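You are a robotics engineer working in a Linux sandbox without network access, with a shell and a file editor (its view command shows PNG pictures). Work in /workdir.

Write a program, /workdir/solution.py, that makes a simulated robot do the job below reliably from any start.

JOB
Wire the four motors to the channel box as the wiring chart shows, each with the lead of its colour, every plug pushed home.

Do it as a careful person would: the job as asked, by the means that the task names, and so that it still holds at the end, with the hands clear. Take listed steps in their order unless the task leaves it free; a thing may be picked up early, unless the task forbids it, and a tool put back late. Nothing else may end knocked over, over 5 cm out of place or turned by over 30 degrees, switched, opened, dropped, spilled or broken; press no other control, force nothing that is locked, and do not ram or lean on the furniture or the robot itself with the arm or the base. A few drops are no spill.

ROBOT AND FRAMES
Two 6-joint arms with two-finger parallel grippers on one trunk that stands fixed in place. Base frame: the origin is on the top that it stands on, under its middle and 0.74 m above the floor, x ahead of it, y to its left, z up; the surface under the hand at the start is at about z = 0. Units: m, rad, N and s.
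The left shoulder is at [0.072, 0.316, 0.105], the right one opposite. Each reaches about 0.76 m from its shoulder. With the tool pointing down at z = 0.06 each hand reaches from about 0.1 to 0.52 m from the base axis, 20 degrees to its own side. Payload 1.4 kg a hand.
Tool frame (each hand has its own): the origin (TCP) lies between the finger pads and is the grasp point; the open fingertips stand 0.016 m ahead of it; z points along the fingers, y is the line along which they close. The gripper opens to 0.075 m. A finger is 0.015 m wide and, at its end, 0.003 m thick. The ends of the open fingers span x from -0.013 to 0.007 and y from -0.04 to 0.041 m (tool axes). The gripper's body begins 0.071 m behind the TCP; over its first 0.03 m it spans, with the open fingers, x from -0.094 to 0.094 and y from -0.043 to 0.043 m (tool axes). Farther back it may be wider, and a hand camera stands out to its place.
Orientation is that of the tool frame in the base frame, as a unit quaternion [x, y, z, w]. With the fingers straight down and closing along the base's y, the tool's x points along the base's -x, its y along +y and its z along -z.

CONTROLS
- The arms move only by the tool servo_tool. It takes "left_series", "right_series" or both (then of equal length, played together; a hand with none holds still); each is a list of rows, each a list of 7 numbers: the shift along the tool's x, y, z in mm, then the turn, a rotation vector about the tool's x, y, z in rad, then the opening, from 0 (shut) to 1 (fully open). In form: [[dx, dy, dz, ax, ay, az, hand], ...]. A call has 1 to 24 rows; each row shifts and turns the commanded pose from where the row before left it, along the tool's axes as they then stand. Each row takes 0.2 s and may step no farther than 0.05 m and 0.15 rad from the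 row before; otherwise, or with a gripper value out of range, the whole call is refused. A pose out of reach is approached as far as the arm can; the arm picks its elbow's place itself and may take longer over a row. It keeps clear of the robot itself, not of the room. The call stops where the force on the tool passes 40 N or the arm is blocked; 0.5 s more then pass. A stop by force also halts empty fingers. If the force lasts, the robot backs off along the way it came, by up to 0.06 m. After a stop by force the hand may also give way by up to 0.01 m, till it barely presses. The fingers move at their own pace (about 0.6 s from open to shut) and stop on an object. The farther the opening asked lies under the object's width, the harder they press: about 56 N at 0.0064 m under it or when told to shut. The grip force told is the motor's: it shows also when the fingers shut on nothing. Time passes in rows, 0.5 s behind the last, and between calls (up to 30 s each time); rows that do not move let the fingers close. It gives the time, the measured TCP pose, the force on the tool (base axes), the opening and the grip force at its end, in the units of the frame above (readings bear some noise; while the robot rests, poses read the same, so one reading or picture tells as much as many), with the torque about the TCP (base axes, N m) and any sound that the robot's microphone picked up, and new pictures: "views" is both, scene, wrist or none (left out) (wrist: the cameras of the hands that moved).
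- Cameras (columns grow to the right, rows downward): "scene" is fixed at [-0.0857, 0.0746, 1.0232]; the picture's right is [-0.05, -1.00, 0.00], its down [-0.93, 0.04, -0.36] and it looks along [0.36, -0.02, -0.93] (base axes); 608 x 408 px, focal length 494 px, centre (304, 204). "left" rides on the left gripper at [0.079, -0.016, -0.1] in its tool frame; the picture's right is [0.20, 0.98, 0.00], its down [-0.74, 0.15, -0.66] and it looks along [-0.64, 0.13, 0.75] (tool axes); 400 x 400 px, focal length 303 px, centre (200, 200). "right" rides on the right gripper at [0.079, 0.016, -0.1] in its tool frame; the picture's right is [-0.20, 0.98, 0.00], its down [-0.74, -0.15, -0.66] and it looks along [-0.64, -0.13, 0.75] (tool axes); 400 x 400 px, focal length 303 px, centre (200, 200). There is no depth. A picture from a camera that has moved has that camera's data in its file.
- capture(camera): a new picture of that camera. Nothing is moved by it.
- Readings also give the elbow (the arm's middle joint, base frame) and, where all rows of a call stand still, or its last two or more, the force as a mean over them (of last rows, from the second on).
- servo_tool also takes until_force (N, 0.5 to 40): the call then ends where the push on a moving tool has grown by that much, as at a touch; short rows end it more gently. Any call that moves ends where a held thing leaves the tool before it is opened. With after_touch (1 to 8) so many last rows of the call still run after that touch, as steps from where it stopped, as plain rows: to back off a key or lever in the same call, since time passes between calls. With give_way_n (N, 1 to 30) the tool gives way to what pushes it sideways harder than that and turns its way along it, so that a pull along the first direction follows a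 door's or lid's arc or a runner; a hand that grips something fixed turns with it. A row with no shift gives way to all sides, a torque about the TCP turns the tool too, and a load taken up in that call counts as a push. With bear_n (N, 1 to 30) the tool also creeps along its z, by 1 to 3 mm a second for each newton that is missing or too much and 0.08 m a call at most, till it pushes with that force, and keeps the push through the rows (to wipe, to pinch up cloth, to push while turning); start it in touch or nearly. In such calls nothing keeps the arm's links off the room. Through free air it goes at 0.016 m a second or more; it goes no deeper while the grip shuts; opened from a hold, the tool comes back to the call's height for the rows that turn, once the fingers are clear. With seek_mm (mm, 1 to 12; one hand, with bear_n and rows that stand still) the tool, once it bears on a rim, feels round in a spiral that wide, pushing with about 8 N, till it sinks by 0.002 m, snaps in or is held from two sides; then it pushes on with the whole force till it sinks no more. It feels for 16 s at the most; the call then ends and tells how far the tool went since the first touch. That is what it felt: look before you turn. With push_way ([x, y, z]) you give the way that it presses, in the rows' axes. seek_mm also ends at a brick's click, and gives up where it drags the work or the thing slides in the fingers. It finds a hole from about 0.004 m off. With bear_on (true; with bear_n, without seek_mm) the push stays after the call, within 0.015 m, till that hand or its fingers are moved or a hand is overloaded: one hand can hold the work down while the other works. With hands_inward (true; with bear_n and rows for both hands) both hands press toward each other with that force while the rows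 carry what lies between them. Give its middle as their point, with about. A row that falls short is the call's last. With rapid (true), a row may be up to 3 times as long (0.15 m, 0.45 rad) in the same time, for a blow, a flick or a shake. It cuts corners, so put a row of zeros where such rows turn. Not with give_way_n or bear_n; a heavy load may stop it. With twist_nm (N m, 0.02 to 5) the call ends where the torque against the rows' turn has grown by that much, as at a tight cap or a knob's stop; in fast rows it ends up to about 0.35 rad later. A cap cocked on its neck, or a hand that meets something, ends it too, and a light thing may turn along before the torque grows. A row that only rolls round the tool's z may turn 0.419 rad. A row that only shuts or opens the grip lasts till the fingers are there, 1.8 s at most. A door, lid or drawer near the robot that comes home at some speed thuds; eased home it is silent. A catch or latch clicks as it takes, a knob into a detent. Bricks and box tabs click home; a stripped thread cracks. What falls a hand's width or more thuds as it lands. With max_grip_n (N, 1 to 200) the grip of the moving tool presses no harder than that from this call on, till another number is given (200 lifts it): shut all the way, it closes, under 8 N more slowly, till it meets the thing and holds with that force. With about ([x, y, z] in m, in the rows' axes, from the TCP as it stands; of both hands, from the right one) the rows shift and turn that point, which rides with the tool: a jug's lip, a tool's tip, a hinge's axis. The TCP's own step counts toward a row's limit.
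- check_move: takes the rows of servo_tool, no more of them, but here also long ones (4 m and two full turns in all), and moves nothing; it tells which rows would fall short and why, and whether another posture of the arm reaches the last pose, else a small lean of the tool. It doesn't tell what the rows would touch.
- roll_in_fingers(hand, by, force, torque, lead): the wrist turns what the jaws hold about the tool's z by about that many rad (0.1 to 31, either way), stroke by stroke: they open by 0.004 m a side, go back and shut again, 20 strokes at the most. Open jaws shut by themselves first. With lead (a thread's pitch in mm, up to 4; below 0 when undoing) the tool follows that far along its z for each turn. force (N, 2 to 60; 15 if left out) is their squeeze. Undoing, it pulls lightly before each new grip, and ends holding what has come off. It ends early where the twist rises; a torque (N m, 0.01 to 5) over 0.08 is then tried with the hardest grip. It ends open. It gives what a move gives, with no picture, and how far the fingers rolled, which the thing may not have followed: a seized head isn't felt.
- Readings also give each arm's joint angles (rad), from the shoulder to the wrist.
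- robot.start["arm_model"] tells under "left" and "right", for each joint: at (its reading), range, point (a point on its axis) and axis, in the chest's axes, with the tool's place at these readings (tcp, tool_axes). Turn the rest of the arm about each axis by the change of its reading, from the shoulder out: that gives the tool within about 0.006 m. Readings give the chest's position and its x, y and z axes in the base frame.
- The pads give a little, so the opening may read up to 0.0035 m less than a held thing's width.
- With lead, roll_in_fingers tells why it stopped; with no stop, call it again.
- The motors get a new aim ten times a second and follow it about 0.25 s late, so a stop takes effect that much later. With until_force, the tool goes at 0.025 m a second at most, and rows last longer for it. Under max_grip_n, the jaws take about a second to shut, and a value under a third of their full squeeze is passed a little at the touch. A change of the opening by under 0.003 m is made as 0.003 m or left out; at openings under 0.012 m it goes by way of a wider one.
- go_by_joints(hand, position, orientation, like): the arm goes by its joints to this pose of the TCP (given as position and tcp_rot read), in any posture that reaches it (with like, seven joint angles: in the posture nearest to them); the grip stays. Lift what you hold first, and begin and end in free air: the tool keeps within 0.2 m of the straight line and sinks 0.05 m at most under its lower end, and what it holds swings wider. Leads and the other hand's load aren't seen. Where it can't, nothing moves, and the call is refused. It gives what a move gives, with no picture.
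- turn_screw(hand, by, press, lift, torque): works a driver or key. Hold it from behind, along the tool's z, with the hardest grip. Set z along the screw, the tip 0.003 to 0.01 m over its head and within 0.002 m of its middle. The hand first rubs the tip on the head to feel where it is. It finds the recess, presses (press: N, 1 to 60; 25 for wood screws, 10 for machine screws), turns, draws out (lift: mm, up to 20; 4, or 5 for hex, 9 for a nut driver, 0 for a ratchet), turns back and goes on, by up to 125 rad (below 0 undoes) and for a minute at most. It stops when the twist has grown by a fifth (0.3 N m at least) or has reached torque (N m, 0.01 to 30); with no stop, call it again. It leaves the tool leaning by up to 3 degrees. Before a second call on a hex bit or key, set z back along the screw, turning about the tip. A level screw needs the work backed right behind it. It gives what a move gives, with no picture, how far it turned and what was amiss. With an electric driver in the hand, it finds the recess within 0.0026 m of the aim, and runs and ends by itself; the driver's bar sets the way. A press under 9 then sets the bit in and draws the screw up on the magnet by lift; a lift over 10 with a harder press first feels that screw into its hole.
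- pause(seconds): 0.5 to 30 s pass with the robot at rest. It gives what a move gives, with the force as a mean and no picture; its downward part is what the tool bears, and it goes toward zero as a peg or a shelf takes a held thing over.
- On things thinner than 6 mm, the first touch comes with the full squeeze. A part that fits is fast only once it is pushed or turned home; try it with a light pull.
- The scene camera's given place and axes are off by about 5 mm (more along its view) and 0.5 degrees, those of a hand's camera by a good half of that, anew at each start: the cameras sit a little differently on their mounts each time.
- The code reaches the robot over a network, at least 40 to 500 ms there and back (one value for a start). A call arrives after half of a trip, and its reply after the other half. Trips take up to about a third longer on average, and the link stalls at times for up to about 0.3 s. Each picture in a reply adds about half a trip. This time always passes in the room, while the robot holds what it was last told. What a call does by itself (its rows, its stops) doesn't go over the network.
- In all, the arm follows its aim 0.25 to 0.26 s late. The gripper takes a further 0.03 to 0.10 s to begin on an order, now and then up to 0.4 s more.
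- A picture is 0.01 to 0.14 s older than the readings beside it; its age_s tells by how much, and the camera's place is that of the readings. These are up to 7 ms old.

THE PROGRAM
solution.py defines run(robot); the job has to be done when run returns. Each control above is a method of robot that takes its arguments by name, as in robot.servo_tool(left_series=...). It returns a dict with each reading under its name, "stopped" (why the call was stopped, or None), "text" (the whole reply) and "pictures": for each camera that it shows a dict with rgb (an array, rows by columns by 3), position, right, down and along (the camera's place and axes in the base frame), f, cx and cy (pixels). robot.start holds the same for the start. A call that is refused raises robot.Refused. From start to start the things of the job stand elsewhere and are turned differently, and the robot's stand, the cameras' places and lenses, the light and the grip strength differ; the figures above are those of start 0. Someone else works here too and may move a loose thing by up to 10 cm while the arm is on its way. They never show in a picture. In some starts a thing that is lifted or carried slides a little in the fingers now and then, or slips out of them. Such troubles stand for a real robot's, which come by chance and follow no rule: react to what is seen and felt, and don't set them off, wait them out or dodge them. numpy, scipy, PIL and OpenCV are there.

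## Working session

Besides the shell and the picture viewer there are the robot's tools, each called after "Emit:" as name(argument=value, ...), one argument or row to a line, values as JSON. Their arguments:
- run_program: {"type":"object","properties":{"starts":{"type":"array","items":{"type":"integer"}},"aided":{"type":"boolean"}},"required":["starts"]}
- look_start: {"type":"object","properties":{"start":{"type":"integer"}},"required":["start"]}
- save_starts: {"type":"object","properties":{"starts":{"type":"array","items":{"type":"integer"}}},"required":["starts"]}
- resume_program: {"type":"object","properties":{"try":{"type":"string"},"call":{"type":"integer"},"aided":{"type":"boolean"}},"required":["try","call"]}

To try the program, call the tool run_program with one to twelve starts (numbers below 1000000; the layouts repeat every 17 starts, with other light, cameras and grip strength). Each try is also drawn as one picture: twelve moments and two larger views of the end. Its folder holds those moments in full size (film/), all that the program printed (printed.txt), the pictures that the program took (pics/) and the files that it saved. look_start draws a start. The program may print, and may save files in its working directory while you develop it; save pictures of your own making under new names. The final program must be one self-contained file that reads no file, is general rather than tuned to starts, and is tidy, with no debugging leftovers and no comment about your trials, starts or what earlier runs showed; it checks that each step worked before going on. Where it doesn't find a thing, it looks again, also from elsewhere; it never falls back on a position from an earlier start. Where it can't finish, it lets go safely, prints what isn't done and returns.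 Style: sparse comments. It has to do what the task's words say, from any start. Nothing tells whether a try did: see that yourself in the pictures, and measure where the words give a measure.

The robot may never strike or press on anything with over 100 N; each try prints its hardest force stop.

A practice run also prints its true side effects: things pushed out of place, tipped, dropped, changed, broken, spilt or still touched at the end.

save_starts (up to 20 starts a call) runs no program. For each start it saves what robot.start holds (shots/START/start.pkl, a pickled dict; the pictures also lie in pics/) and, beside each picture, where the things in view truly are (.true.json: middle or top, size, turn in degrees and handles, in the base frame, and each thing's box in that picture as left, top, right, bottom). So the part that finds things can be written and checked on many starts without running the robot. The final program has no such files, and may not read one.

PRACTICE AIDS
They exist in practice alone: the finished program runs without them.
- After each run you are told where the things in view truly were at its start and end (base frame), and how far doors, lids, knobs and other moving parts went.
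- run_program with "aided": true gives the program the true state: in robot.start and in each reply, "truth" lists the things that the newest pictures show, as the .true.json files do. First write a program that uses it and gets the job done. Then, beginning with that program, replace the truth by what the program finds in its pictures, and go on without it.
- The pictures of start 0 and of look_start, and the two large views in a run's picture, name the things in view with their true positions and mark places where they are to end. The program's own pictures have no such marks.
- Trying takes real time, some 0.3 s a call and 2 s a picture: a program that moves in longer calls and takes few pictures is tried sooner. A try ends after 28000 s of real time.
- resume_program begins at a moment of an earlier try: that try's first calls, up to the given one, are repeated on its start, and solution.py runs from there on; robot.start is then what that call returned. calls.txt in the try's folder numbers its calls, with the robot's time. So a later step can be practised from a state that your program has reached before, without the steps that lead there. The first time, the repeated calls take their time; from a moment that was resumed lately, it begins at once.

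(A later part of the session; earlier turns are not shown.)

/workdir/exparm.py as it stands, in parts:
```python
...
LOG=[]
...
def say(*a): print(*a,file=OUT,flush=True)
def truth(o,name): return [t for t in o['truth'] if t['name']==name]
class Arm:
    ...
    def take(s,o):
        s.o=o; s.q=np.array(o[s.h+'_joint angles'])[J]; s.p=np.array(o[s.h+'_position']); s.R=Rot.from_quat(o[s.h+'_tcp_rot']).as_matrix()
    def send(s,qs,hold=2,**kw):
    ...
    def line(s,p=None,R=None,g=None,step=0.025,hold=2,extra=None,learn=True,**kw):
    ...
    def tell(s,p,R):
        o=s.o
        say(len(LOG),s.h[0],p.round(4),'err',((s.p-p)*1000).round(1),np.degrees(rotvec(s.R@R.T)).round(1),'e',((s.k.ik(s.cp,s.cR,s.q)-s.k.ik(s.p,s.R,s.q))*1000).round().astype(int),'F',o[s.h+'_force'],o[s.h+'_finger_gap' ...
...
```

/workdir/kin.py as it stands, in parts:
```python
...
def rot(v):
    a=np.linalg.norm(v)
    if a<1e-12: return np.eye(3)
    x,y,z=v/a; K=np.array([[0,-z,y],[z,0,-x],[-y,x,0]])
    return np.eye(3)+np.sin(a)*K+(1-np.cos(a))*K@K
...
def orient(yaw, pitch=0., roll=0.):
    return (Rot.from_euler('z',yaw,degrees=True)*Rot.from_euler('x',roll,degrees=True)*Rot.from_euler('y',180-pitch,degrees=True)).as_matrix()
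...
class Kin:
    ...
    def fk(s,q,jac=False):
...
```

```bash
cd /workdir && ls && cat kin.py exparm.py && cat e8.py
```

```text
V.pkl
an1.py
an2.py
an3.py
ba.py
ba2.py
e2.py
e3.py
e4.py
e5.py
e6.py
e7.py
e8.py
exparm.py
expbase.py
kin.py
mont.py
pics
reach.py
runs
shots
show.py
solution.py
start0
v
vis.py
import numpy as np
from scipy.spatial.transform import Rotation as Rot
def rot(v):
    a=np.linalg.norm(v)
    if a<1e-12: return np.eye(3)
    x,y,z=v/a; K=np.array([[0,-z,y],[z,0,-x],[-y,x,0]])
    return np.eye(3)+np.sin(a)*K+(1-np.cos(a))*K@K
def rotvec(R): return Rot.from_matrix(R).as_rotvec()
def orient(yaw, pitch=0., roll=0.):
    return (Rot.from_euler('z',yaw,degrees=True)*Rot.from_euler('x',roll,degrees=True)*Rot.from_euler('y',180-pitch,degrees=True)).as_matrix()
J=[0,1,3,4,5,6]
class Kin:
    def __init__(s,start,h):
        m=start['arm_model'][h]; c=np.array(start['chest position'])
        s.q0=np.array(m['at'])[J]; s.pt=np.array(m['point'])[J]+c; s.ax=np.array(m['axis'])[J]
        s.ax/=np.linalg.norm(s.ax,axis=1)[:,None]
        s.rng=np.array(m['range'])[J]; s.p0=np.array(m['tcp'])+c
        s.R0=Rot.from_matrix(np.array(m['tool_axes']).T).as_matrix()
    def fk(s,q,jac=False):
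        R=np.eye(3); t=np.zeros(3); A=[];P=[]
        for i in range(6):
            A.append(R@s.ax[i]); P.append(R@s.pt[i]+t)
            Ri=rot(s.ax[i]*(q[i]-s.q0[i])); t=R@(s.pt[i]-Ri@s.pt[i])+t; R=R@Ri
        p=R@s.p0+t
        if jac:
            A=np.array(A);P=np.array(P)
            return p,R@s.R0,np.vstack([np.cross(A,p-P).T,A.T]),P
        return p,R@s.R0
    def ik(s,p,R,q=None):
        if q is None:
            q=np.array([0,0.4,1.4,1.2,1.57,0.])
            d=p-s.pt[0]; q[0]=np.arctan2(d[1],d[0])*s.ax[0][2]
        q=q.copy()
        for it in range(40):
            pp,RR,Jm,_=s.fk(q,True)
            e=np.r_[p-pp,0.2*rotvec(R@RR.T)]; Jm[3:]*=0.2
            if np.linalg.norm(e)<2e-5: return q
            dq=np.linalg.solve(Jm.T@Jm+1e-5*np.eye(6),Jm.T@e)
            q+=dq*min(1,0.5/np.abs(dq).max())
        return None
    def margin(s,q):
        return -9 if q is None else min((q-s.rng[:,0]).min(),(s.rng[:,1]-q).min())
import pickle, time
LOG=[]
OUT=open('out.txt','w')
def say(*a): print(*a,file=OUT,flush=True)
def truth(o,name): return [t for t in o['truth'] if t['name']==name]
class Arm:
    def __init__(s,robot,h):
        s.r=robot; s.h=h; s.k=Kin(START or robot.start,h); s.take(robot.start); s.cp=s.p.copy(); s.cR=s.R.copy(); s.g=1.
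        d=np.array([8,21,20,21,18,15])*1e-3; s.up=d.copy(); s.dn=-d
    def take(s,o):
        s.o=o; s.q=np.array(o[s.h+'_joint angles'])[J]; s.p=np.array(o[s.h+'_position']); s.R=Rot.from_quat(o[s.h+'_tcp_rot']).as_matrix()
    def send(s,qs,hold=2,**kw):
        rows=[]
        for q in qs:
            p,R=s.k.fk(q)
            rv=rotvec(s.cR.T@R); n=int(max(1,np.ceil(np.linalg.norm(p-s.cp)/0.045),np.ceil(np.linalg.norm(rv)/0.14)))
            d=(p-s.cp)/n
            for i in range(n):
                rows.append([float(x) for x in np.r_[s.cR.T@d*1000,rv/n,s.g]]); s.cR=s.cR@rot(rv/n)
            s.cp=p; s.qc=q
        rows+=[[0]*6+[s.g]]*hold
        while rows:
            k=dict(kw)
            if len(rows)>24: k.pop('views',None)
            o=s.r.servo_tool(**{s.h+'_series':rows[:24]},**k); rows=rows[24:]
            s.take(o); LOG.append(o)
            if o['stopped']: break
        return o
    def line(s,p=None,R=None,g=None,step=0.025,hold=2,extra=None,learn=True,**kw):
        p=s.p if p is None else np.array(p,float); R=s.R if R is None else R
        if g is not None: s.g=g
        rv=rotvec(s.R.T@R); n=int(max(1,np.ceil(np.linalg.norm(p-s.p)/step),np.ceil(np.linalg.norm(rv)/0.11)))
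        Q=[s.k.ik(s.p,s.R,s.q)]
        for i in range(1,n+1):
            Q.append(s.k.ik(s.p+(p-s.p)*i/n,s.R@rot(rv*i/n),Q[-1])); assert s.k.margin(Q[-1])>0.03
        Q=np.array(Q); V=np.diff(Q,axis=0)*n
        V=np.vstack([V,V[-1:]]); w=np.clip(V/0.002,-1,1)
        C=Q+(s.up+s.dn)/2+w*(s.up-s.dn)/2
        if extra is not None: C=C+np.linspace(0,1,n+1)[:,None]*extra
        q0=s.q; o=s.send(C,hold,**kw)
        if learn and hold>=2 and not o['stopped']:
            e=C[-1]-s.k.ik(s.p,s.R,s.q)
            s.up=np.where(V[-1]>0.004,s.up+0.6*(e-s.up),s.up); s.dn=np.where(V[-1]<-0.004,s.dn+0.6*(e-s.dn),s.dn)
        s.tell(p,R); return o
    def tell(s,p,R):
        o=s.o
        say(len(LOG),s.h[0],p.round(4),'err',((s.p-p)*1000).round(1),np.degrees(rotvec(s.R@R.T)).round(1),'e',((s.k.ik(s.cp,s.cR,s.q)-s.k.ik(s.p,s.R,s.q))*1000).round().astype(int),'F',o[s.h+'_force'],o[s.h+'_finger_gap'],o['stopped'],o.get('sound'),o['clock'])
    def settle(s,p,R,tol=0.0008,**kw):
        for i in range(4):
            s.line(p,R,**kw)
            if np.linalg.norm(s.p-p)<tol: break
    def grip(s,g,**kw):
        s.g=g; o=s.r.servo_tool(**{s.h+'_series':[[0]*6+[g]]*2},**kw); s.take(o); LOG.append(o); s.tell(s.p,s.R); return o
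    def shot(s,cam=None):
        o=s.r.capture(camera=cam or s.h); LOG.append(o); return o
START=None
def rep(o):
    say('     truth',[(t['centre'],t['tilt']) for t in truth(o,'red plug') if t['centre'][0]>0.33],[(t['centre'],t['yaw']) for t in truth(o,'motor test rig')],o['right_wrist_torque'],[l for l in o['text'].split('\n') if not l.startswith(('left','right','chest','clock'))])
K=np.array([80,80,80,12,10,10.])
def run(robot):
  try:
    A=Arm(robot,'right'); LOG.append(robot.start); A.g=0
    R=rot(np.radians([1.2,-0.3,2.3]))@orient(0,30); p=np.array([0.3656,-0.2047,0.0385])
    c=p+[-0.05,0,0.02]
    o=robot.go_by_joints(hand='right',position=list(c),orientation=list(Rot.from_matrix(R).as_quat())); A.take(o); A.cp=c; A.cR=R; A.tell(A.cp,R)
    for dz in (0,-0.002,0.002):
        pp=p+[0,0,dz]
        A.line(pp+[-0.03,0,0],R,step=0.01)
        A.line(pp+[-0.012,0,0],R,step=0.005)
        rep(A.line(pp+[-0.001,0,0],R,step=0.003,views='wrist'))
        q=A.qc; Jm=A.k.fk(A.q,True)[2]
        for F in (3,6,10,14,18):
            o=A.send([q+Jm[0]*f/K for f in (F-2,F-1,F)],views='wrist'); A.tell(pp,R); rep(o)
        A.send([q+Jm[0]*f/K for f in (12,6,0)])
  finally:
    pickle.dump(LOG,open('log.pkl','wb'))
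```

```bash
cd /workdir && cat vis.py show.py && cat ba2.py && ls runs runs/010_start7 && cat runs/010_start7/out.txt
```

```text
import numpy as np, cv2, pickle, json
def project(c,P):
    d=np.asarray(P)-c['position']; z=d@c['along']
    return np.stack([c['cx']+c['f']*(d@c['right'])/z,c['cy']+c['f']*(d@c['down'])/z],-1)
def rectify(c,o,u,v,nu,nv,off=-0.5):
    P=np.array(o)+np.arange(nu)[None,:,None]*np.array(u)+np.arange(nv)[:,None,None]*np.array(v)
    m=(project(c,P)+off).astype(np.float32)
    return cv2.remap(c['rgb'],m[...,0],m[...,1],cv2.INTER_CUBIC)
def start(s): return pickle.load(open(f'shots/{s}/start.pkl','rb'))
def true(s,cam='scene'): return json.load(open(f'shots/{s}/pics/000_{cam}.true.json'))['things']
def save(f,im): cv2.imwrite(f,np.ascontiguousarray(im[...,::-1]) if im.ndim==3 else im)
import sys,pickle,cv2,numpy as np
from vis import *
def pics(run,cam):
    L=pickle.load(open(run+'/log.pkl','rb'))
    return [(i,o) for i,o in enumerate(L) if o.get('pictures') and cam in o['pictures']]
def grid(ims,cols):
    ims=list(ims)+[np.zeros_like(ims[0])]*(-len(ims)%cols)
    return np.vstack([np.hstack(ims[i:i+cols]) for i in range(0,len(ims),cols)])
if __name__=='__main__':
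    run,cam,k,cols=sys.argv[1],sys.argv[2],float(sys.argv[3]),int(sys.argv[4])
    P=pics(run,cam); print([i for i,o in P])
    P=eval('P['+sys.argv[5]+']') if ':' in sys.argv[5] else [P[int(i)] for i in sys.argv[5].split(',')]
    ims=[]
    for i,o in P:
        im=o['pictures'][cam]['rgb']
        if cam!='scene': im=im[::-1,::-1]
        if len(sys.argv)>6: a,b,c,d=map(int,sys.argv[6].split(',')); im=im[b:d,a:c]
        im=cv2.resize(im,None,fx=k,fy=k,interpolation=cv2.INTER_CUBIC); cv2.putText(im,str(i),(3,15),0,0.5,(255,255,0)); ims.append(im)
    save('v/a.png',grid(ims,cols))
from ba import *
V=[v for v in pickle.load(open('V.pkl','rb')) if len(v.di)>=1]
G=G0.copy()
free=[i for i,n in enumerate(names) if n not in ('ym2',)]
for it in range(3):
    m=model(G)
    for v in V: v.measure(m,3 if it<1 else 2)
    def res(z):
        g=G.copy(); g[free]=z[:len(free)]; m=model(g)
        return np.concatenate([v.res(z[len(free)+6*k:len(free)+6*k+6],m) for k,v in enumerate(V)]+[(g-G0)/0.01])
    z=np.r_[G[free],np.concatenate([v.x for v in V])]
    s=least_squares(res,z,loss='cauchy',x_scale=1e-3,max_nfev=12); z=s.x
    G[free]=z[:len(free)]
    for k,v in enumerate(V): v.x=z[len(free)+6*k:len(free)+6*k+6]
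    print(dict(zip(names,(G*1000).round(1).tolist())))
m=model(G)
for t in range(7):
    r=np.concatenate([v.res(v.x,m)[:len(v.idx)][m[3][v.idx]==t]*.6 for v in V]); print(t,len(r),np.median(r).round(2),np.percentile(abs(r),[50,80]))
print('dots',np.percentile(np.concatenate([abs(v.res(v.x,m)[len(v.idx)+6:]*.2) for v in V]),[50,80,95]))
st=start(7)
for v in V:
    k=Kin(st,v.h); q=np.array(v.o[v.h+'_joint angles'])[J]; p,R=k.fk(q)
    t,M=v.pose(); dR=M@v.M0.T; Rt=dR@R; pt=t+[0.445,0,0]+dR@(p-v.c['position'])
    qt=k.ik(pt,Rt,q)
    print(v.h,len(v.idx),'dtcp',((pt-p)*1000).round(1),np.degrees(v.x[3:]).round(1),'dq',np.degrees(qt-q).round(2),'q',q.round(1),np.round(v.o[v.h+'_force']))
runs:
002_start1
003_start7
004_start7
005_start7
006_start12
006_start7
007_start7
008_start7
009_start7
010_start7

runs/010_start7:
calls.txt
film
film.png
log.pkl
out.txt
pics
printed.txt
solution.py
1 r [ 0.3156 -0.2047  0.0585] err [12.2  5.8  6.8] [ 1.5 -1.9  1.5] e [ 11 -12  22  34  28  26] F [4.8, 0.3, 2.3] 0.0108 None None 52.4
2 r [ 0.3356 -0.2047  0.0385] err [-2.9 -1.9 -4.2] [-0.3  0.9  0.1] e [ -5  15  12 -22  21  -7] F [-0.5, 1.8, 3.6] 0.0108 None None 54.4
3 r [ 0.3536 -0.2047  0.0385] err [-2.   0.7 -1.9] [-0.2  0.4  0. ] e [-11  15 -23 -24 -21 -20] F [-8.0, -2.1, -1.1] 0.0108 None None 56.8
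4 r [ 0.3646 -0.2047  0.0385] err [ 0.3 -0.8 -0.5] [-0.2  0.2  0.2] e [ -7  11 -18 -27 -19 -11] F [-6.9, -1.3, -0.5] 0.0108 None None 59.1
     truth [([0.379, -0.206, 0.025], 91)] [([0.445, 0.0, 0.045], -90.0)] [-0.1, 0.09, -0.14] []
5 r [ 0.3656 -0.2047  0.0385] err [ 1.6 -0.7  0.7] [-0.2 -0.3  0.1] e [-10   9 -29 -73  -7 -12] F [-8.6, -0.6, -0.3] 0.0108 None None 61.0
     truth [([0.381, -0.206, 0.025], 91)] [([0.446, 0.0, 0.045], -90.0)] [-0.03, -0.18, -0.1] []
6 r [ 0.3656 -0.2047  0.0385] err [ 2.2 -1.2  1. ] [-0.2 -0.4  0.1] e [ -11    7  -40 -126    9  -10] F [-11.1, -0.9, -0.7] 0.0108 None None 62.9
     truth [([0.381, -0.206, 0.025], 91)] [([0.446, 0.0, 0.045], -90.0)] [-0.02, -0.19, -0.11] []
7 r [ 0.3656 -0.2047  0.0385] err [ 4.5 -1.1  2.5] [-0.1 -0.9 -0. ] e [ -15    4  -52 -194   26  -11] F [-11.7, -1.4, -2.5] 0.0108 None None 64.8
     truth [([0.382, -0.205, 0.027], 93)] [([0.446, 0.0, 0.045], -90.0)] [-0.05, 0.38, -0.03] []
8 r [ 0.3656 -0.2047  0.0385] err [ 6.1 -1.   2.9] [-0.1 -1.2 -0.1] e [ -19   -1  -66 -263   45  -13] F [-15.5, -0.5, -3.9] 0.0108 None None 66.6
     truth [([0.383, -0.205, 0.027], 93)] [([0.446, 0.0, 0.045], -90.0)] [-0.09, 0.32, -0.02] []
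9 r [ 0.3656 -0.2047  0.0385] err [ 8.3 -1.2  3.3] [-0.1 -1.6 -0.1] e [ -22   -6  -81 -325   63  -11] F [-18.6, -2.5, -6.1] 0.0108 None None 68.5
     truth [([0.385, -0.205, 0.027], 93)] [([0.446, 0.0, 0.045], -90.0)] [0.03, 0.43, 0.0] []
11 r [ 0.3356 -0.2047  0.0365] err [ 0.2 -0.2  0.6] [-0.2 -0.1 -0. ] e [  7 -20  17  19  16  16] F [7.8, 1.6, 0.0] 0.0108 None None 73.2
12 r [ 0.3536 -0.2047  0.0365] err [-1.4  0.3 -1.2] [-0.2 -0.1  0.1] e [-12  16 -28 -20 -24 -15] F [-8.6, -0.7, -0.8] 0.0108 None None 75.3
13 r [ 0.3646 -0.2047  0.0365] err [-0.5  0.5  0.9] [ 0.1 -0.1  0.2] e [-11  19 -25  11 -19 -13] F [-7.2, -0.9, -2.3] 0.0108 None None 77.7
     truth [([0.379, -0.205, 0.024], 93)] [([0.446, 0.0, 0.045], -90.0)] [-0.01, -0.11, -0.15] []
14 r [ 0.3656 -0.2047  0.0365] err [ 1.6 -0.4  3.3] [ 0.1 -0.4 -0.1] e [-10  15 -27 -45  -6 -12] F [-8.7, -0.9, -2.8] 0.0108 None None 79.5
     truth [([0.381, -0.205, 0.027], 94)] [([0.446, 0.0, 0.045], -90.0)] [-0.02, -0.04, -0.12] []
15 r [ 0.3656 -0.2047  0.0365] err [ 2.5 -0.5  3.9] [ 0.1 -0.4 -0.1] e [ -13   10  -34 -102   10  -11] F [-9.0, -1.0, -2.2] 0.0108 None None 81.4
     truth [([0.381, -0.205, 0.027], 94)] [([0.446, 0.0, 0.045], -90.0)] [-0.03, 0.15, -0.09] []
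16 r [ 0.3656 -0.2047  0.0365] err [ 4.5 -0.8  4.2] [ 0.1 -0.7 -0.2] e [ -15    4  -47 -169   30  -11] F [-13.6, -1.3, -4.3] 0.0108 None None 83.2
     truth [([0.382, -0.205, 0.027], 94)] [([0.446, 0.0, 0.045], -90.0)] [0.0, 0.21, -0.05] []
17 r [ 0.3656 -0.2047  0.0365] err [ 5.7 -0.9  4.6] [ 0.2 -1.  -0.3] e [ -19    1  -63 -236   48  -13] F [-15.2, -0.8, -3.4] 0.0108 None None 85.1
     truth [([0.383, -0.205, 0.027], 94)] [([0.446, 0.0, 0.045], -90.0)] [-0.09, 0.22, -0.05] []
18 r [ 0.3656 -0.2047  0.0365] err [ 8.  -1.2  4.8] [ 0.1 -1.3 -0.4] e [ -22   -7  -75 -303   65  -13] F [-17.5, -1.9, -4.7] 0.0108 None None 87.0
     truth [([0.384, -0.205, 0.027], 94)] [([0.446, 0.0, 0.045], -90.0)] [0.0, 0.43, 0.01] []
20 r [ 0.3356 -0.2047  0.0405] err [0.5 0.7 0.9] [ 0.2  0.1 -0.3] e [  7 -23  23  13  18   9] F [8.2, 1.3, 0.4] 0.0108 None None 91.7
21 r [ 0.3536 -0.2047  0.0405] err [ 0.1  0.2 -0.1] [-0.1  0.3 -0.1] e [-12  12 -19 -29 -22 -16] F [-7.7, -1.2, -0.7] 0.0108 None None 93.8
22 r [ 0.3646 -0.2047  0.0405] err [-0.6 -0.5 -0.1] [-0.1  0.3 -0.1] e [-11  13 -19 -33 -22 -16] F [-6.8, 0.0, -0.6] 0.0108 None None 96.0
     truth [([0.378, -0.206, 0.027], 93)] [([0.446, 0.0, 0.045], -90.0)] [-0.14, 0.1, -0.11] []
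23 r [ 0.3656 -0.2047  0.0405] err [ 2.  -0.8  1.5] [ 0.2 -0.4 -0. ] e [ -8  11 -29 -75  -2 -10] F [-6.5, -0.2, -0.9] 0.0108 None None 97.9
     truth [([0.381, -0.206, 0.029], 94)] [([0.446, 0.0, 0.045], -90.0)] [-0.03, -0.03, -0.12] []
24 r [ 0.3656 -0.2047  0.0405] err [ 2.6 -1.2  1.8] [ 0.2 -0.5 -0. ] e [ -10    9  -40 -128   13   -9] F [-11.5, -0.2, -1.2] 0.0108 None None 99.7
     truth [([0.381, -0.206, 0.029], 94)] [([0.446, 0.0, 0.045], -90.0)] [-0.14, 0.16, -0.1] []
25 r [ 0.3656 -0.2047  0.0405] err [ 3.6 -1.3  2.3] [ 0.2 -0.8 -0.3] e [ -15    6  -55 -198   29  -13] F [-14.3, -1.2, -4.3] 0.0108 None None 101.6
     truth [([0.381, -0.206, 0.029], 93)] [([0.446, 0.0, 0.045], -90.0)] [-0.05, 0.06, -0.09] []
26 r [ 0.3656 -0.2047  0.0405] err [ 4.4 -1.7  2.5] [ 0.1 -1.  -0.2] e [ -19    3  -71 -266   49  -10] F [-16.7, -1.7, -3.7] 0.0108 None None 103.5
     truth [([0.381, -0.206, 0.028], 93)] [([0.446, 0.0, 0.045], -90.0)] [-0.04, 0.19, -0.03] []
27 r [ 0.3656 -0.2047  0.0405] err [ 5.5 -1.7  2.9] [ 0.1 -1.2 -0.3] e [ -24   -2  -84 -338   66  -12] F [-19.2, -0.6, -5.4] 0.0108 None None 105.4
     truth [([0.381, -0.206, 0.028], 93)] [([0.446, 0.0, 0.045], -90.0)] [-0.02, 0.16, -0.08] []
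```

```bash
cd /workdir && cat ba.py && python show.py runs/010_start7 right 1.2 4 0:8 && cat shots/7/pics/000_scene.true.json | head -c 3000
```

```text
from vis import *
from kin import *
from scipy.ndimage import map_coordinates
from scipy.optimize import least_squares
np.set_printoptions(precision=4,suppress=True,linewidth=200)
names='hb xf xb xfc xbc ht hc wm wc zs ym1 ym2 yc1 yc2 rx'.split()
G0=np.array([0.008,-0.04,0.03,-0.04,0.035,0.042,0.05,0.03,0.085,0.023,0.13,0.205,0.02,0.06,0.0])
def model(G):
    hb,xf,xb,xfc,xbc,ht,hc,wm,wc,zs,y1,y2,c1,c2,rx=G
    boxes=[((xf,y-wm,hb),(xb,y+wm,ht)) for y in (y2,y1,-y1,-y2)]+[((xfc,-wc,hb),(xbc,wc,hc))]
    segs=[]
    for k,(a,b) in enumerate(boxes):
        n=6 if k<4 else 16
        segs.append(((a[0],a[1],a[2]),(a[0],b[1],a[2]),(0,0,1),n,0))
        segs.append(((a[0],a[1],b[2]),(a[0],b[1],b[2]),(0,0,1),n,1))
        for y,s in ((a[1],1),(b[1],-1)):
            segs.append(((a[0],y,a[2]),(a[0],y,b[2]),(0,s,0),4,2))
            segs.append(((a[0],y,b[2]),(b[0],y,b[2]),(0,s,0),6,3))
        segs.append(((b[0],a[1],b[2]),(b[0],b[1],b[2]),(-1,0,0),n,4))
    segs.append(((-0.0425,-0.245,rx),(-0.0425,0.245,rx),(0,0,-1),48,5))
    segs.append(((-0.0425,-0.245,0),(-0.0425,-0.245,hb),(0,-1,0),2,6))
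    segs.append(((-0.0425,0.245,0),(-0.0425,0.245,hb),(0,1,0),2,6))
    P=[];D=[];N=[];T=[]
    for a,b,nn,n,t in segs:
        a=np.array(a);b=np.array(b)
        for u in (np.arange(n)+1)/(n+1): P.append(a+(b-a)*u);D.append((b-a)/np.linalg.norm(b-a));N.append(nn);T.append(t)
    dots=np.array([(xf if abs(y)>0.1 else xfc,y,zs) for y in (y2,y1,c2,c1,-c1,-c2,-y1,-y2)])
    return np.array(P),np.array(D),np.array(N,float),np.array(T),dots,np.array(boxes)
def hidden(P,t,boxes):
    d=t-P; h=np.zeros(len(P),bool)
    for a,b in boxes:
        with np.errstate(all='ignore'):
            t0=(a+0.001-P)/d; t1=(b-0.001-P)/d
        lo=np.minimum(t0,t1).max(1); hi=np.maximum(t0,t1).min(1); h|=(lo<hi)&(hi>0)
    return h
def pr(t,M,f,P):
    d=(P-t)@M; return d[:,:2]/d[:,2:]*f+199.5
def samp(im,uv): return map_coordinates(im,[uv[...,1],uv[...,0]],order=1,mode='nearest')
class View:
    def __init__(s,c,mask,origin):
        s.c=c; s.f=c['f']; s.t0=c['position']-origin; s.M0=Rot.from_matrix(np.array([c['right'],c['down'],c['along']]).T).as_matrix()
        s.x=np.zeros(6); s.mask=mask
        s.g=cv2.GaussianBlur(c['rgb'].astype(np.float32).mean(2),(0,0),0.7)
        l=np.log(s.g+15); lb=cv2.GaussianBlur(l,(0,0),1.5)
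        s.gx=cv2.Sobel(lb,cv2.CV_32F,1,0)/8*mask; s.gy=cv2.Sobel(lb,cv2.CV_32F,0,1)/8*mask
        s.dot=np.maximum(0,cv2.morphologyEx(l,cv2.MORPH_CLOSE,cv2.getStructuringElement(cv2.MORPH_ELLIPSE,(15,15)))-l)*mask
    def pose(s,x=None):
        x=s.x if x is None else x
        return s.t0+x[:3],rot(x[3:])@s.M0
    def geo(s,m):
        P,D,N,T,dots,boxes=m; t,M=s.pose()
        uv=pr(t,M,s.f,P); d=pr(t,M,s.f,P+D*1e-3)-uv; n=d[:,::-1]*[1,-1]; n/=np.linalg.norm(n,axis=1)[:,None]
        n*=np.sign(((pr(t,M,s.f,P+N*1e-3)-uv)*n).sum(1))[:,None]
        ok=~hidden(P,t,boxes)&(((P-t)@M)[:,2]>0.03)&(uv>2).all(1)&(uv<397).all(1)
        return uv,n,ok
    def coarse(s,m):
        best=(-1e9,); x0=s.x.copy(); W=40
        gx,gy,dot=[np.pad(a,W) for a in (np.clip(s.gx,-.05,.05),np.clip(s.gy,-.05,.05),cv2.GaussianBlur(s.dot,(0,0),2))]
        for roll in np.radians([-4,-2,0,2,4]):
          for dz in (-0.008,0,0.008):
            s.x=x0+np.r_[s.M0[:,2]*dz,s.M0[:,2]*roll]; uv,n,ok=s.geo(m); sc=np.zeros((2*W+1,2*W+1))
            for (u,v),nn,t in zip(uv[ok].round().astype(int),n[ok],m[3][ok]):
                if t!=4: sc+=gx[v:v+2*W+1,u:u+2*W+1]*nn[0]+gy[v:v+2*W+1,u:u+2*W+1]*nn[1]
            for u,v in pr(*s.pose(),s.f,m[4]).round().astype(int):
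                if 0<=u<400 and 0<=v<400: sc+=dot[v:v+2*W+1,u:u+2*W+1]*0.8
            v,u=np.unravel_index(sc.argmax(),sc.shape)
            if sc.max()>best[0]: best=(sc.max(),s.x.copy(),u-W,v-W)
        s.x=best[1]; s.x[3:]+=s.M0@np.array([best[3],-best[2],0])/s.f/1.1
    def measure(s,m,R):
        uv,n,ok=s.geo(m); k=np.arange(-R,R+.01,0.25)
        line=uv[:,None]+n[:,None]*k[None,:,None]
        g=samp(s.g,line+n[:,None]*.75)-samp(s.g,line-n[:,None]*.75); g/=samp(s.g,line)+40
        g[m[3]==4]=abs(g[m[3]==4])
        j=g.argmax(1); ok&=(samp(s.mask,line).min(1)>0.9)&(g.max(1)>0.04)&(j>0)&(j<len(k)-1)
        s.idx=np.where(ok)[0]; s.n=n[ok]; s.uv=line[np.arange(len(j)),j][ok]
        s.di=[];s.duv=[]
        for i,p in enumerate(pr(*s.pose(),s.f,m[4])):
            if not (8<p[0]<391 and 8<p[1]<391): continue
            yy,xx=np.mgrid[:400,:400]; c=p
            for it in range(4):
                w=((xx-c[0])**2+(yy-c[1])**2<7.5**2); v=s.dot*w; v=np.maximum(0,v-0.4*v.max()); v=np.minimum(v,0.5*v.max())
                if v.sum()==0: break
                c=np.array([(v*xx).sum(),(v*yy).sum()])/v.sum()
            if (s.dot*w).max()>0.3 and s.mask[w].min()>0.9 and np.linalg.norm(c-p)<R+2: s.di.append(i);s.duv.append(c)
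    def res(s,x,m):
        t,M=s.pose(x)
        r=[((pr(t,M,s.f,m[0][s.idx])-s.uv)*s.n).sum(1)/0.6,x[:3]/0.02,x[3:]/0.1]
        if s.di: r.append((pr(t,M,s.f,m[4][s.di])-s.duv).ravel()/0.2)
        return np.concatenate(r)
    def fit(s,m):
        for R in (7,5,3,2):
            s.measure(m,R); s.x=least_squares(s.res,s.x,args=(m,),loss='soft_l1' if R>3 else 'cauchy',x_scale=[1e-3]*3+[5e-3]*3).x
    def draw(s,m,k=2):
        im=cv2.resize(s.c['rgb'],None,fx=k,fy=k,interpolation=cv2.INTER_CUBIC); uv,n,ok=s.geo(m)
        for p in uv[ok]: cv2.circle(im,tuple(((p+.5)*k-.5).round().astype(int)),1,(255,0,0),-1)
        for p in pr(*s.pose(),s.f,m[4]): cv2.circle(im,tuple(((p+.5)*k-.5).round().astype(int)),1,(255,255,0),-1)
        return im[::-1,::-1]
if __name__=='__main__':
    L=pickle.load(open('runs/004_start7/log.pkl','rb'))
    Ps=[(h,o) for o in L[1:] if o.get('pictures') for h in o['pictures'] if h!='scene'][:32]
    V=[];m=model(G0)
    for h in ('left','right'):
        mx=np.max([o['pictures'][h]['rgb'].mean(2) for hh,o in Ps if hh==h],0)
        mask=cv2.erode((cv2.medianBlur(mx.astype(np.uint8),5)>95).astype(np.float32),np.ones((5,5)))
        save(f'v/mask_{h}.png',(mask*255).astype(np.uint8))
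        for hh,o in Ps:
            if hh==h:
                v=View(o['pictures'][h],mask,np.array([0.445,0,0])); v.h=h; v.o=o; v.coarse(m); v.fit(m); V.append(v)
                print(h,len(v.idx),v.di,(v.x[:3]*1000).round(1),np.degrees(v.x[3:]).round(1),np.median(abs(v.res(v.x,m))).round(2))
    pickle.dump(V,open('V.pkl','wb'))
    save('v/a.png',np.vstack([np.hstack([v.draw(m,1) for v in V[i:i+4]]) for i in range(0,16,4)]))
[0, 3, 4, 5, 6, 7, 8, 12, 13, 14, 15, 16, 17, 21, 22, 23, 24, 25, 26]
{"time_s": 0.0, "things": [{"name": "blue lead", "centre": [0.226, 0.173, 0.01], "corners": [[0.199, 0.258, 0.006], [0.217, 0.101, 0.021], [0.244, 0.103, 0.006], [0.239, 0.263, 0.006]], "top_z": 0.026, "box": [175, 211, 252, 242]}, {"name": "blue plug", "centre": [0.197, 0.279, 0.006], "size": [0.012, 0.012, 0.046], "yaw": 28.0, "tilt": 90, "foot_top_z": [0.0, 0.012], "box": [158, 240, 179, 247]}, {"name": "blue plug", "centre": [0.236, 0.284, 0.006], "size": [0.012, 0.012, 0.046], "yaw": 15.0, "tilt": 90, "foot_top_z": [0.0, 0.012], "box": [155, 222, 176, 230]}, {"name": "red lead", "centre": [0.275, -0.139, 0.01], "corners": [[0.257, -0.209, 0.021], [0.284, -0.21, 0.006], [0.299, -0.051, 0.006], [0.259, -0.051, 0.006]], "top_z": 0.026, "box": [317, 178, 393, 202]}, {"name": "red plug", "centre": [0.259, -0.03, 0.006], "size": [0.012, 0.012, 0.046], "yaw": 20.0, "tilt": 90, "foot_top_z": [0.0, 0.012], "box": [298, 199, 318, 206]}, {"name": "red plug", "centre": [0.299, -0.03, 0.006], "size": [0.012, 0.012, 0.046], "yaw": 8.0, "tilt": 90, "foot_top_z": [0.0, 0.012], "box": [296, 181, 317, 188]}, {"name": "green lead", "centre": [0.304, 0.077, 0.01], "corners": [[0.289, 0.005, 0.021], [0.316, 0.005, 0.006], [0.323, 0.165, 0.006], [0.284, 0.163, 0.006]], "top_z": 0.026, "box": [218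, 173, 294, 200]}, {"name": "green plug", "centre": [0.283, 0.184, 0.006], "size": [0.012, 0.012, 0.046], "yaw": 23.0, "tilt": 90, "foot_top_z": [0.0, 0.012], "box": [199, 197, 220, 204]}, {"name": "green plug", "centre": [0.322, 0.186, 0.006], "size": [0.012, 0.012, 0.046], "yaw": 11.0, "tilt": 90, "foot_top_z": [0.0, 0.012], "box": [197, 179, 218, 186]}, {"name": "black lead", "centre": [0.219, -0.145, 0.01], "corners": [[0.187, -0.062, 0.006], [0.213, -0.218, 0.021], [0.24, -0.214, 0.006], [0.226, -0.055, 0.006]], "top_z": 0.026, "box": [321, 200, 399, 234]}, {"name": "black plug", "centre": [0.183, -0.041, 0.006], "size": [0.012, 0.012, 0.046], "yaw": 31.0, "tilt": 90, "foot_top_z": [0.0, 0.012], "box": [306, 232, 327, 240]}, {"name": "black plug", "centre": [0.223, -0.034, 0.006], "size": [0.012, 0.012, 0.046], "yaw": 18.0, "tilt": 90, "foot_top_z": [0.0, 0.012], "box": [301, 214, 322, 223]}, {"name": "teal club t-shirt", "centre": [0.319, -0.531, 0.032], "corners": [[0.202, -0.578, 0.008], [0.275, -0.63, 0.002], [0.419, -0.46, 0.004], [0.37, -0.43, 0.004]], "top_z": 0.111, "own_corners": [[0.315, -0.452, 0.001], [0.323, -0.524, 0.001], [0.221, -0.58, 0.001], [0.396, -0.476, 0.001]], "lies_open": 0.2, "neck": [0.297, -0.615, 0.005], "box": [480, 117, 583, 206]}, {"name": "motor test rig", "centre": [0.445, 0.0, 0.045], "size": [0.49, 0.085, 0.09], "yaw": -90.0, "tilt": 0, "foot_top_z": [0.0, 0.09], "box": [176, 92, 398, 150]}, {"name": "wiring chart", "centre": [0.6, 0.0, 0.133], "size": [0.42, 0.193, 0.265], "yaw": -90.0, "tilt": 0, "foot_top_z": [0.0, 0.265], "box": [160, 0, 386, 105]}]}
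```

View /workdir/v/a.png

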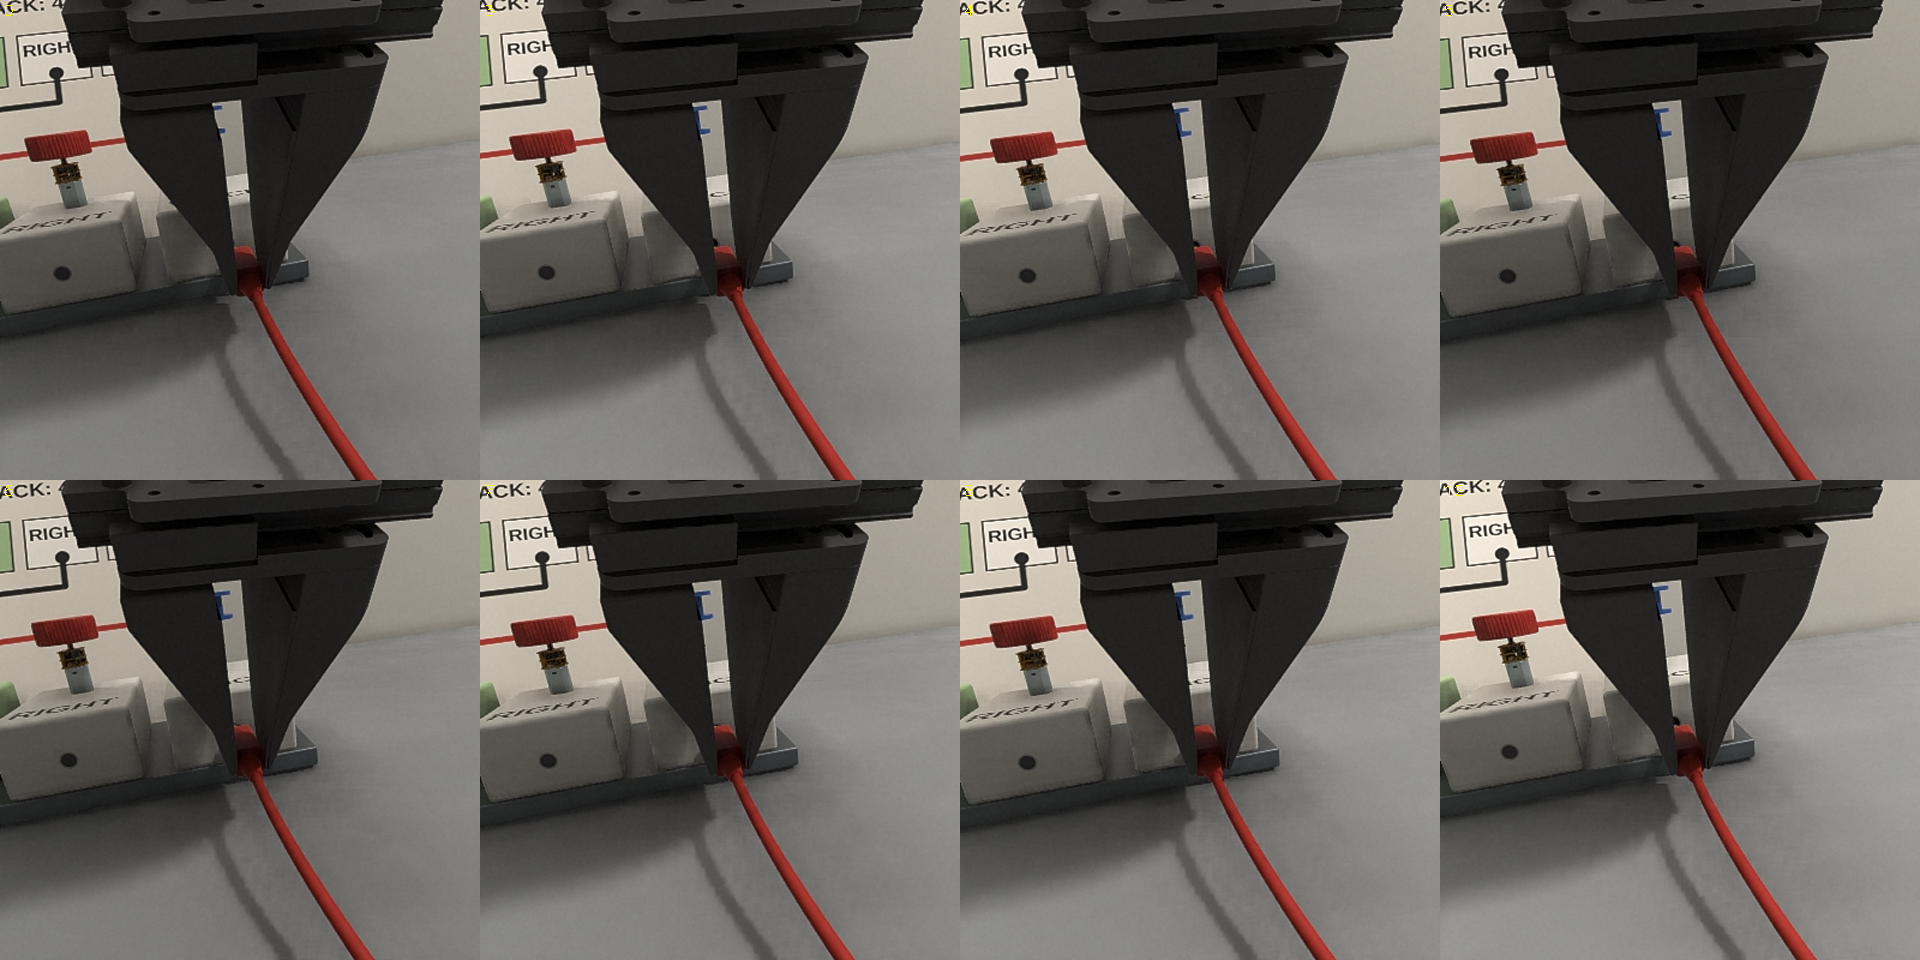

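View /workdir/start0/pics/000_scene.png

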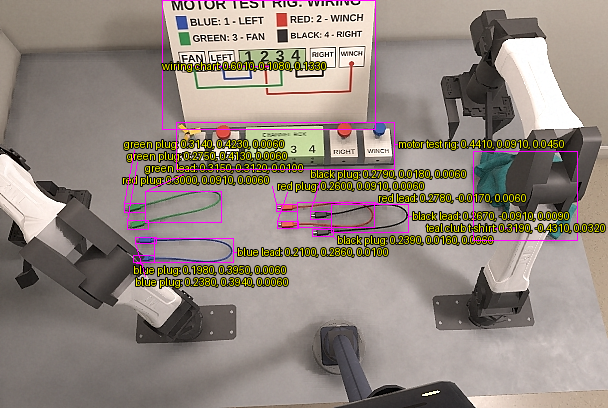

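```bash
cd /workdir && cat > e9.py <<'EOF'
def rep(o):
    say('     truth',[(t['centre'],t['tilt']) for t in truth(o,'red plug') if t['centre'][0]>0.33],[(t['centre'],t['yaw']) for t in truth(o,'motor test rig')],o['right_wrist_torque'],[l for l in o['text'].split('\n') if not l.startswith(('left','right','chest','clock'))])
K=np.array([80,80,80,13,10,10.])
def run(robot):
  try:
    A=Arm(robot,'right'); LOG.append(robot.start); A.g=0
    R=rot(np.radians([1.2,-0.3,2.3]))@orient(0,30); p=np.array([0.3656,-0.2047,0.0385])
    c=p+[-0.05,0,0.02]
    o=robot.go_by_joints(hand='right',position=list(c),orientation=list(Rot.from_matrix(R).as_quat())); A.take(o); A.cp=c; A.cR=R; A.tell(A.cp,R)
    for dz in (0.001,):
        pp=p+[0,0,dz]
        A.line(pp+[-0.03,0,0],R,step=0.01)
        A.line(pp+[-0.012,0,0],R,step=0.005)
        rep(A.line(pp+[-0.001,0,0],R,step=0.003,views='wrist'))
        q=A.qc; Jm=A.k.fk(A.q,True)[2]; say(Jm[0]); q0=A.q.copy()
        for F in (3,6,10,14,18,22,26,30,34,38):
            d=np.linalg.solve(Jm,[A.p[0]-pp[0],0,0,0,0,0])
            o=A.send([q+d+Jm[0]*f/K for f in (F-2,F-1,F)],views='wrist'); A.tell(pp,R); rep(o)
            if o['stopped']: break
        rep(A.send([q+d+Jm[0]*f/K for f in (30,24,18,12,6,0)],views='wrist')); A.tell(pp,R)
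        for F in (-6,-10,-14,-18,-22):
            o=A.send([q+d+Jm[0]*f/K for f in (F+2,F+1,F)],views='wrist'); A.tell(pp,R); rep(o)
            if A.p[0]<pp[0]-0.01: break
  finally:
    pickle.dump(LOG,open('log.pkl','wb'))
EOF
cat kin.py exparm.py e9.py > solution.py
```

```text
(no output)
```

Emit:
resume_program(
  try="007_start7",
  call=33,
  aided=true,
)

```text
start 7: the program ran to its end; ended at 77 s after 13 calls; force stops 0; side effects: red lead b is still touched; picture: runs/011_start7/film.png
truly, at the start (base frame, m): blue lead middle [0.226, 0.173, 0.01]; blue plug middle [0.197, 0.279, 0.006], turned 28.0 degrees; blue plug middle [0.236, 0.284, 0.006], turned 15.0 degrees; red lead middle [0.275, -0.139, 0.01]; red plug middle [0.259, -0.03, 0.006], turned 20.0 degrees; red plug middle [0.299, -0.03, 0.006], turned 8.0 degrees; green lead middle [0.304, 0.077, 0.01]; green plug middle [0.283, 0.184, 0.006], turned 23.0 degrees; green plug middle [0.322, 0.186, 0.006], turned 11.0 degrees; black lead middle [0.219, -0.145, 0.01]; black plug middle [0.183, -0.041, 0.006], turned 31.0 degrees; black plug middle [0.223, -0.034, 0.006], turned 18.0 degrees; teal club t-shirt middle [0.319, -0.531, 0.032], its own corners (two of the hem, then the upper outer ends) [[0.315, -0.452, 0.001], [0.323, -0.524, 0.001], [0.221, -0.58, 0.001], [0.396, -0.476, 0.001]], the middle of its top edge [0.297, -0.615, 0.005], 20% lying open; motor test rig middle [0.445, 0.0, 0.045], turned -90.0 degrees; wiring chart middle [0.6, 0.0, 0.133], turned -90.0 degrees
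truly, at the end (base frame, m): blue lead middle [0.226, 0.173, 0.01]; blue plug middle [0.197, 0.279, 0.006], turned 28.0 degrees; blue plug middle [0.236, 0.284, 0.006], turned 15.0 degrees; red lead middle [0.208, -0.181, 0.011]; red plug middle [0.258, -0.054, 0.006], turned -13.0 degrees; red plug middle [0.33, -0.216, 0.007], turned -178.0 degrees; green lead middle [0.304, 0.077, 0.01]; green plug middle [0.283, 0.184, 0.006], turned 23.0 degrees; green plug middle [0.322, 0.186, 0.006], turned 11.0 degrees; black lead middle [0.217, -0.145, 0.009]; black plug middle [0.183, -0.041, 0.006], turned 33.0 degrees; black plug middle [0.223, -0.034, 0.006], turned 18.0 degrees; motor test rig middle [0.462, -0.001, 0.045], turned -86.0 degrees; teal club t-shirt middle [0.319, -0.531, 0.032], its own corners (two of the hem, then the upper outer ends) [[0.315, -0.452, 0.001], [0.323, -0.524, 0.001], [0.221, -0.58, 0.001], [0.396, -0.476, 0.001]], the middle of its top edge [0.297, -0.615, 0.005], 20% lying open; wiring chart middle [0.608, 0.002, 0.133], turned -88.0 degrees
```

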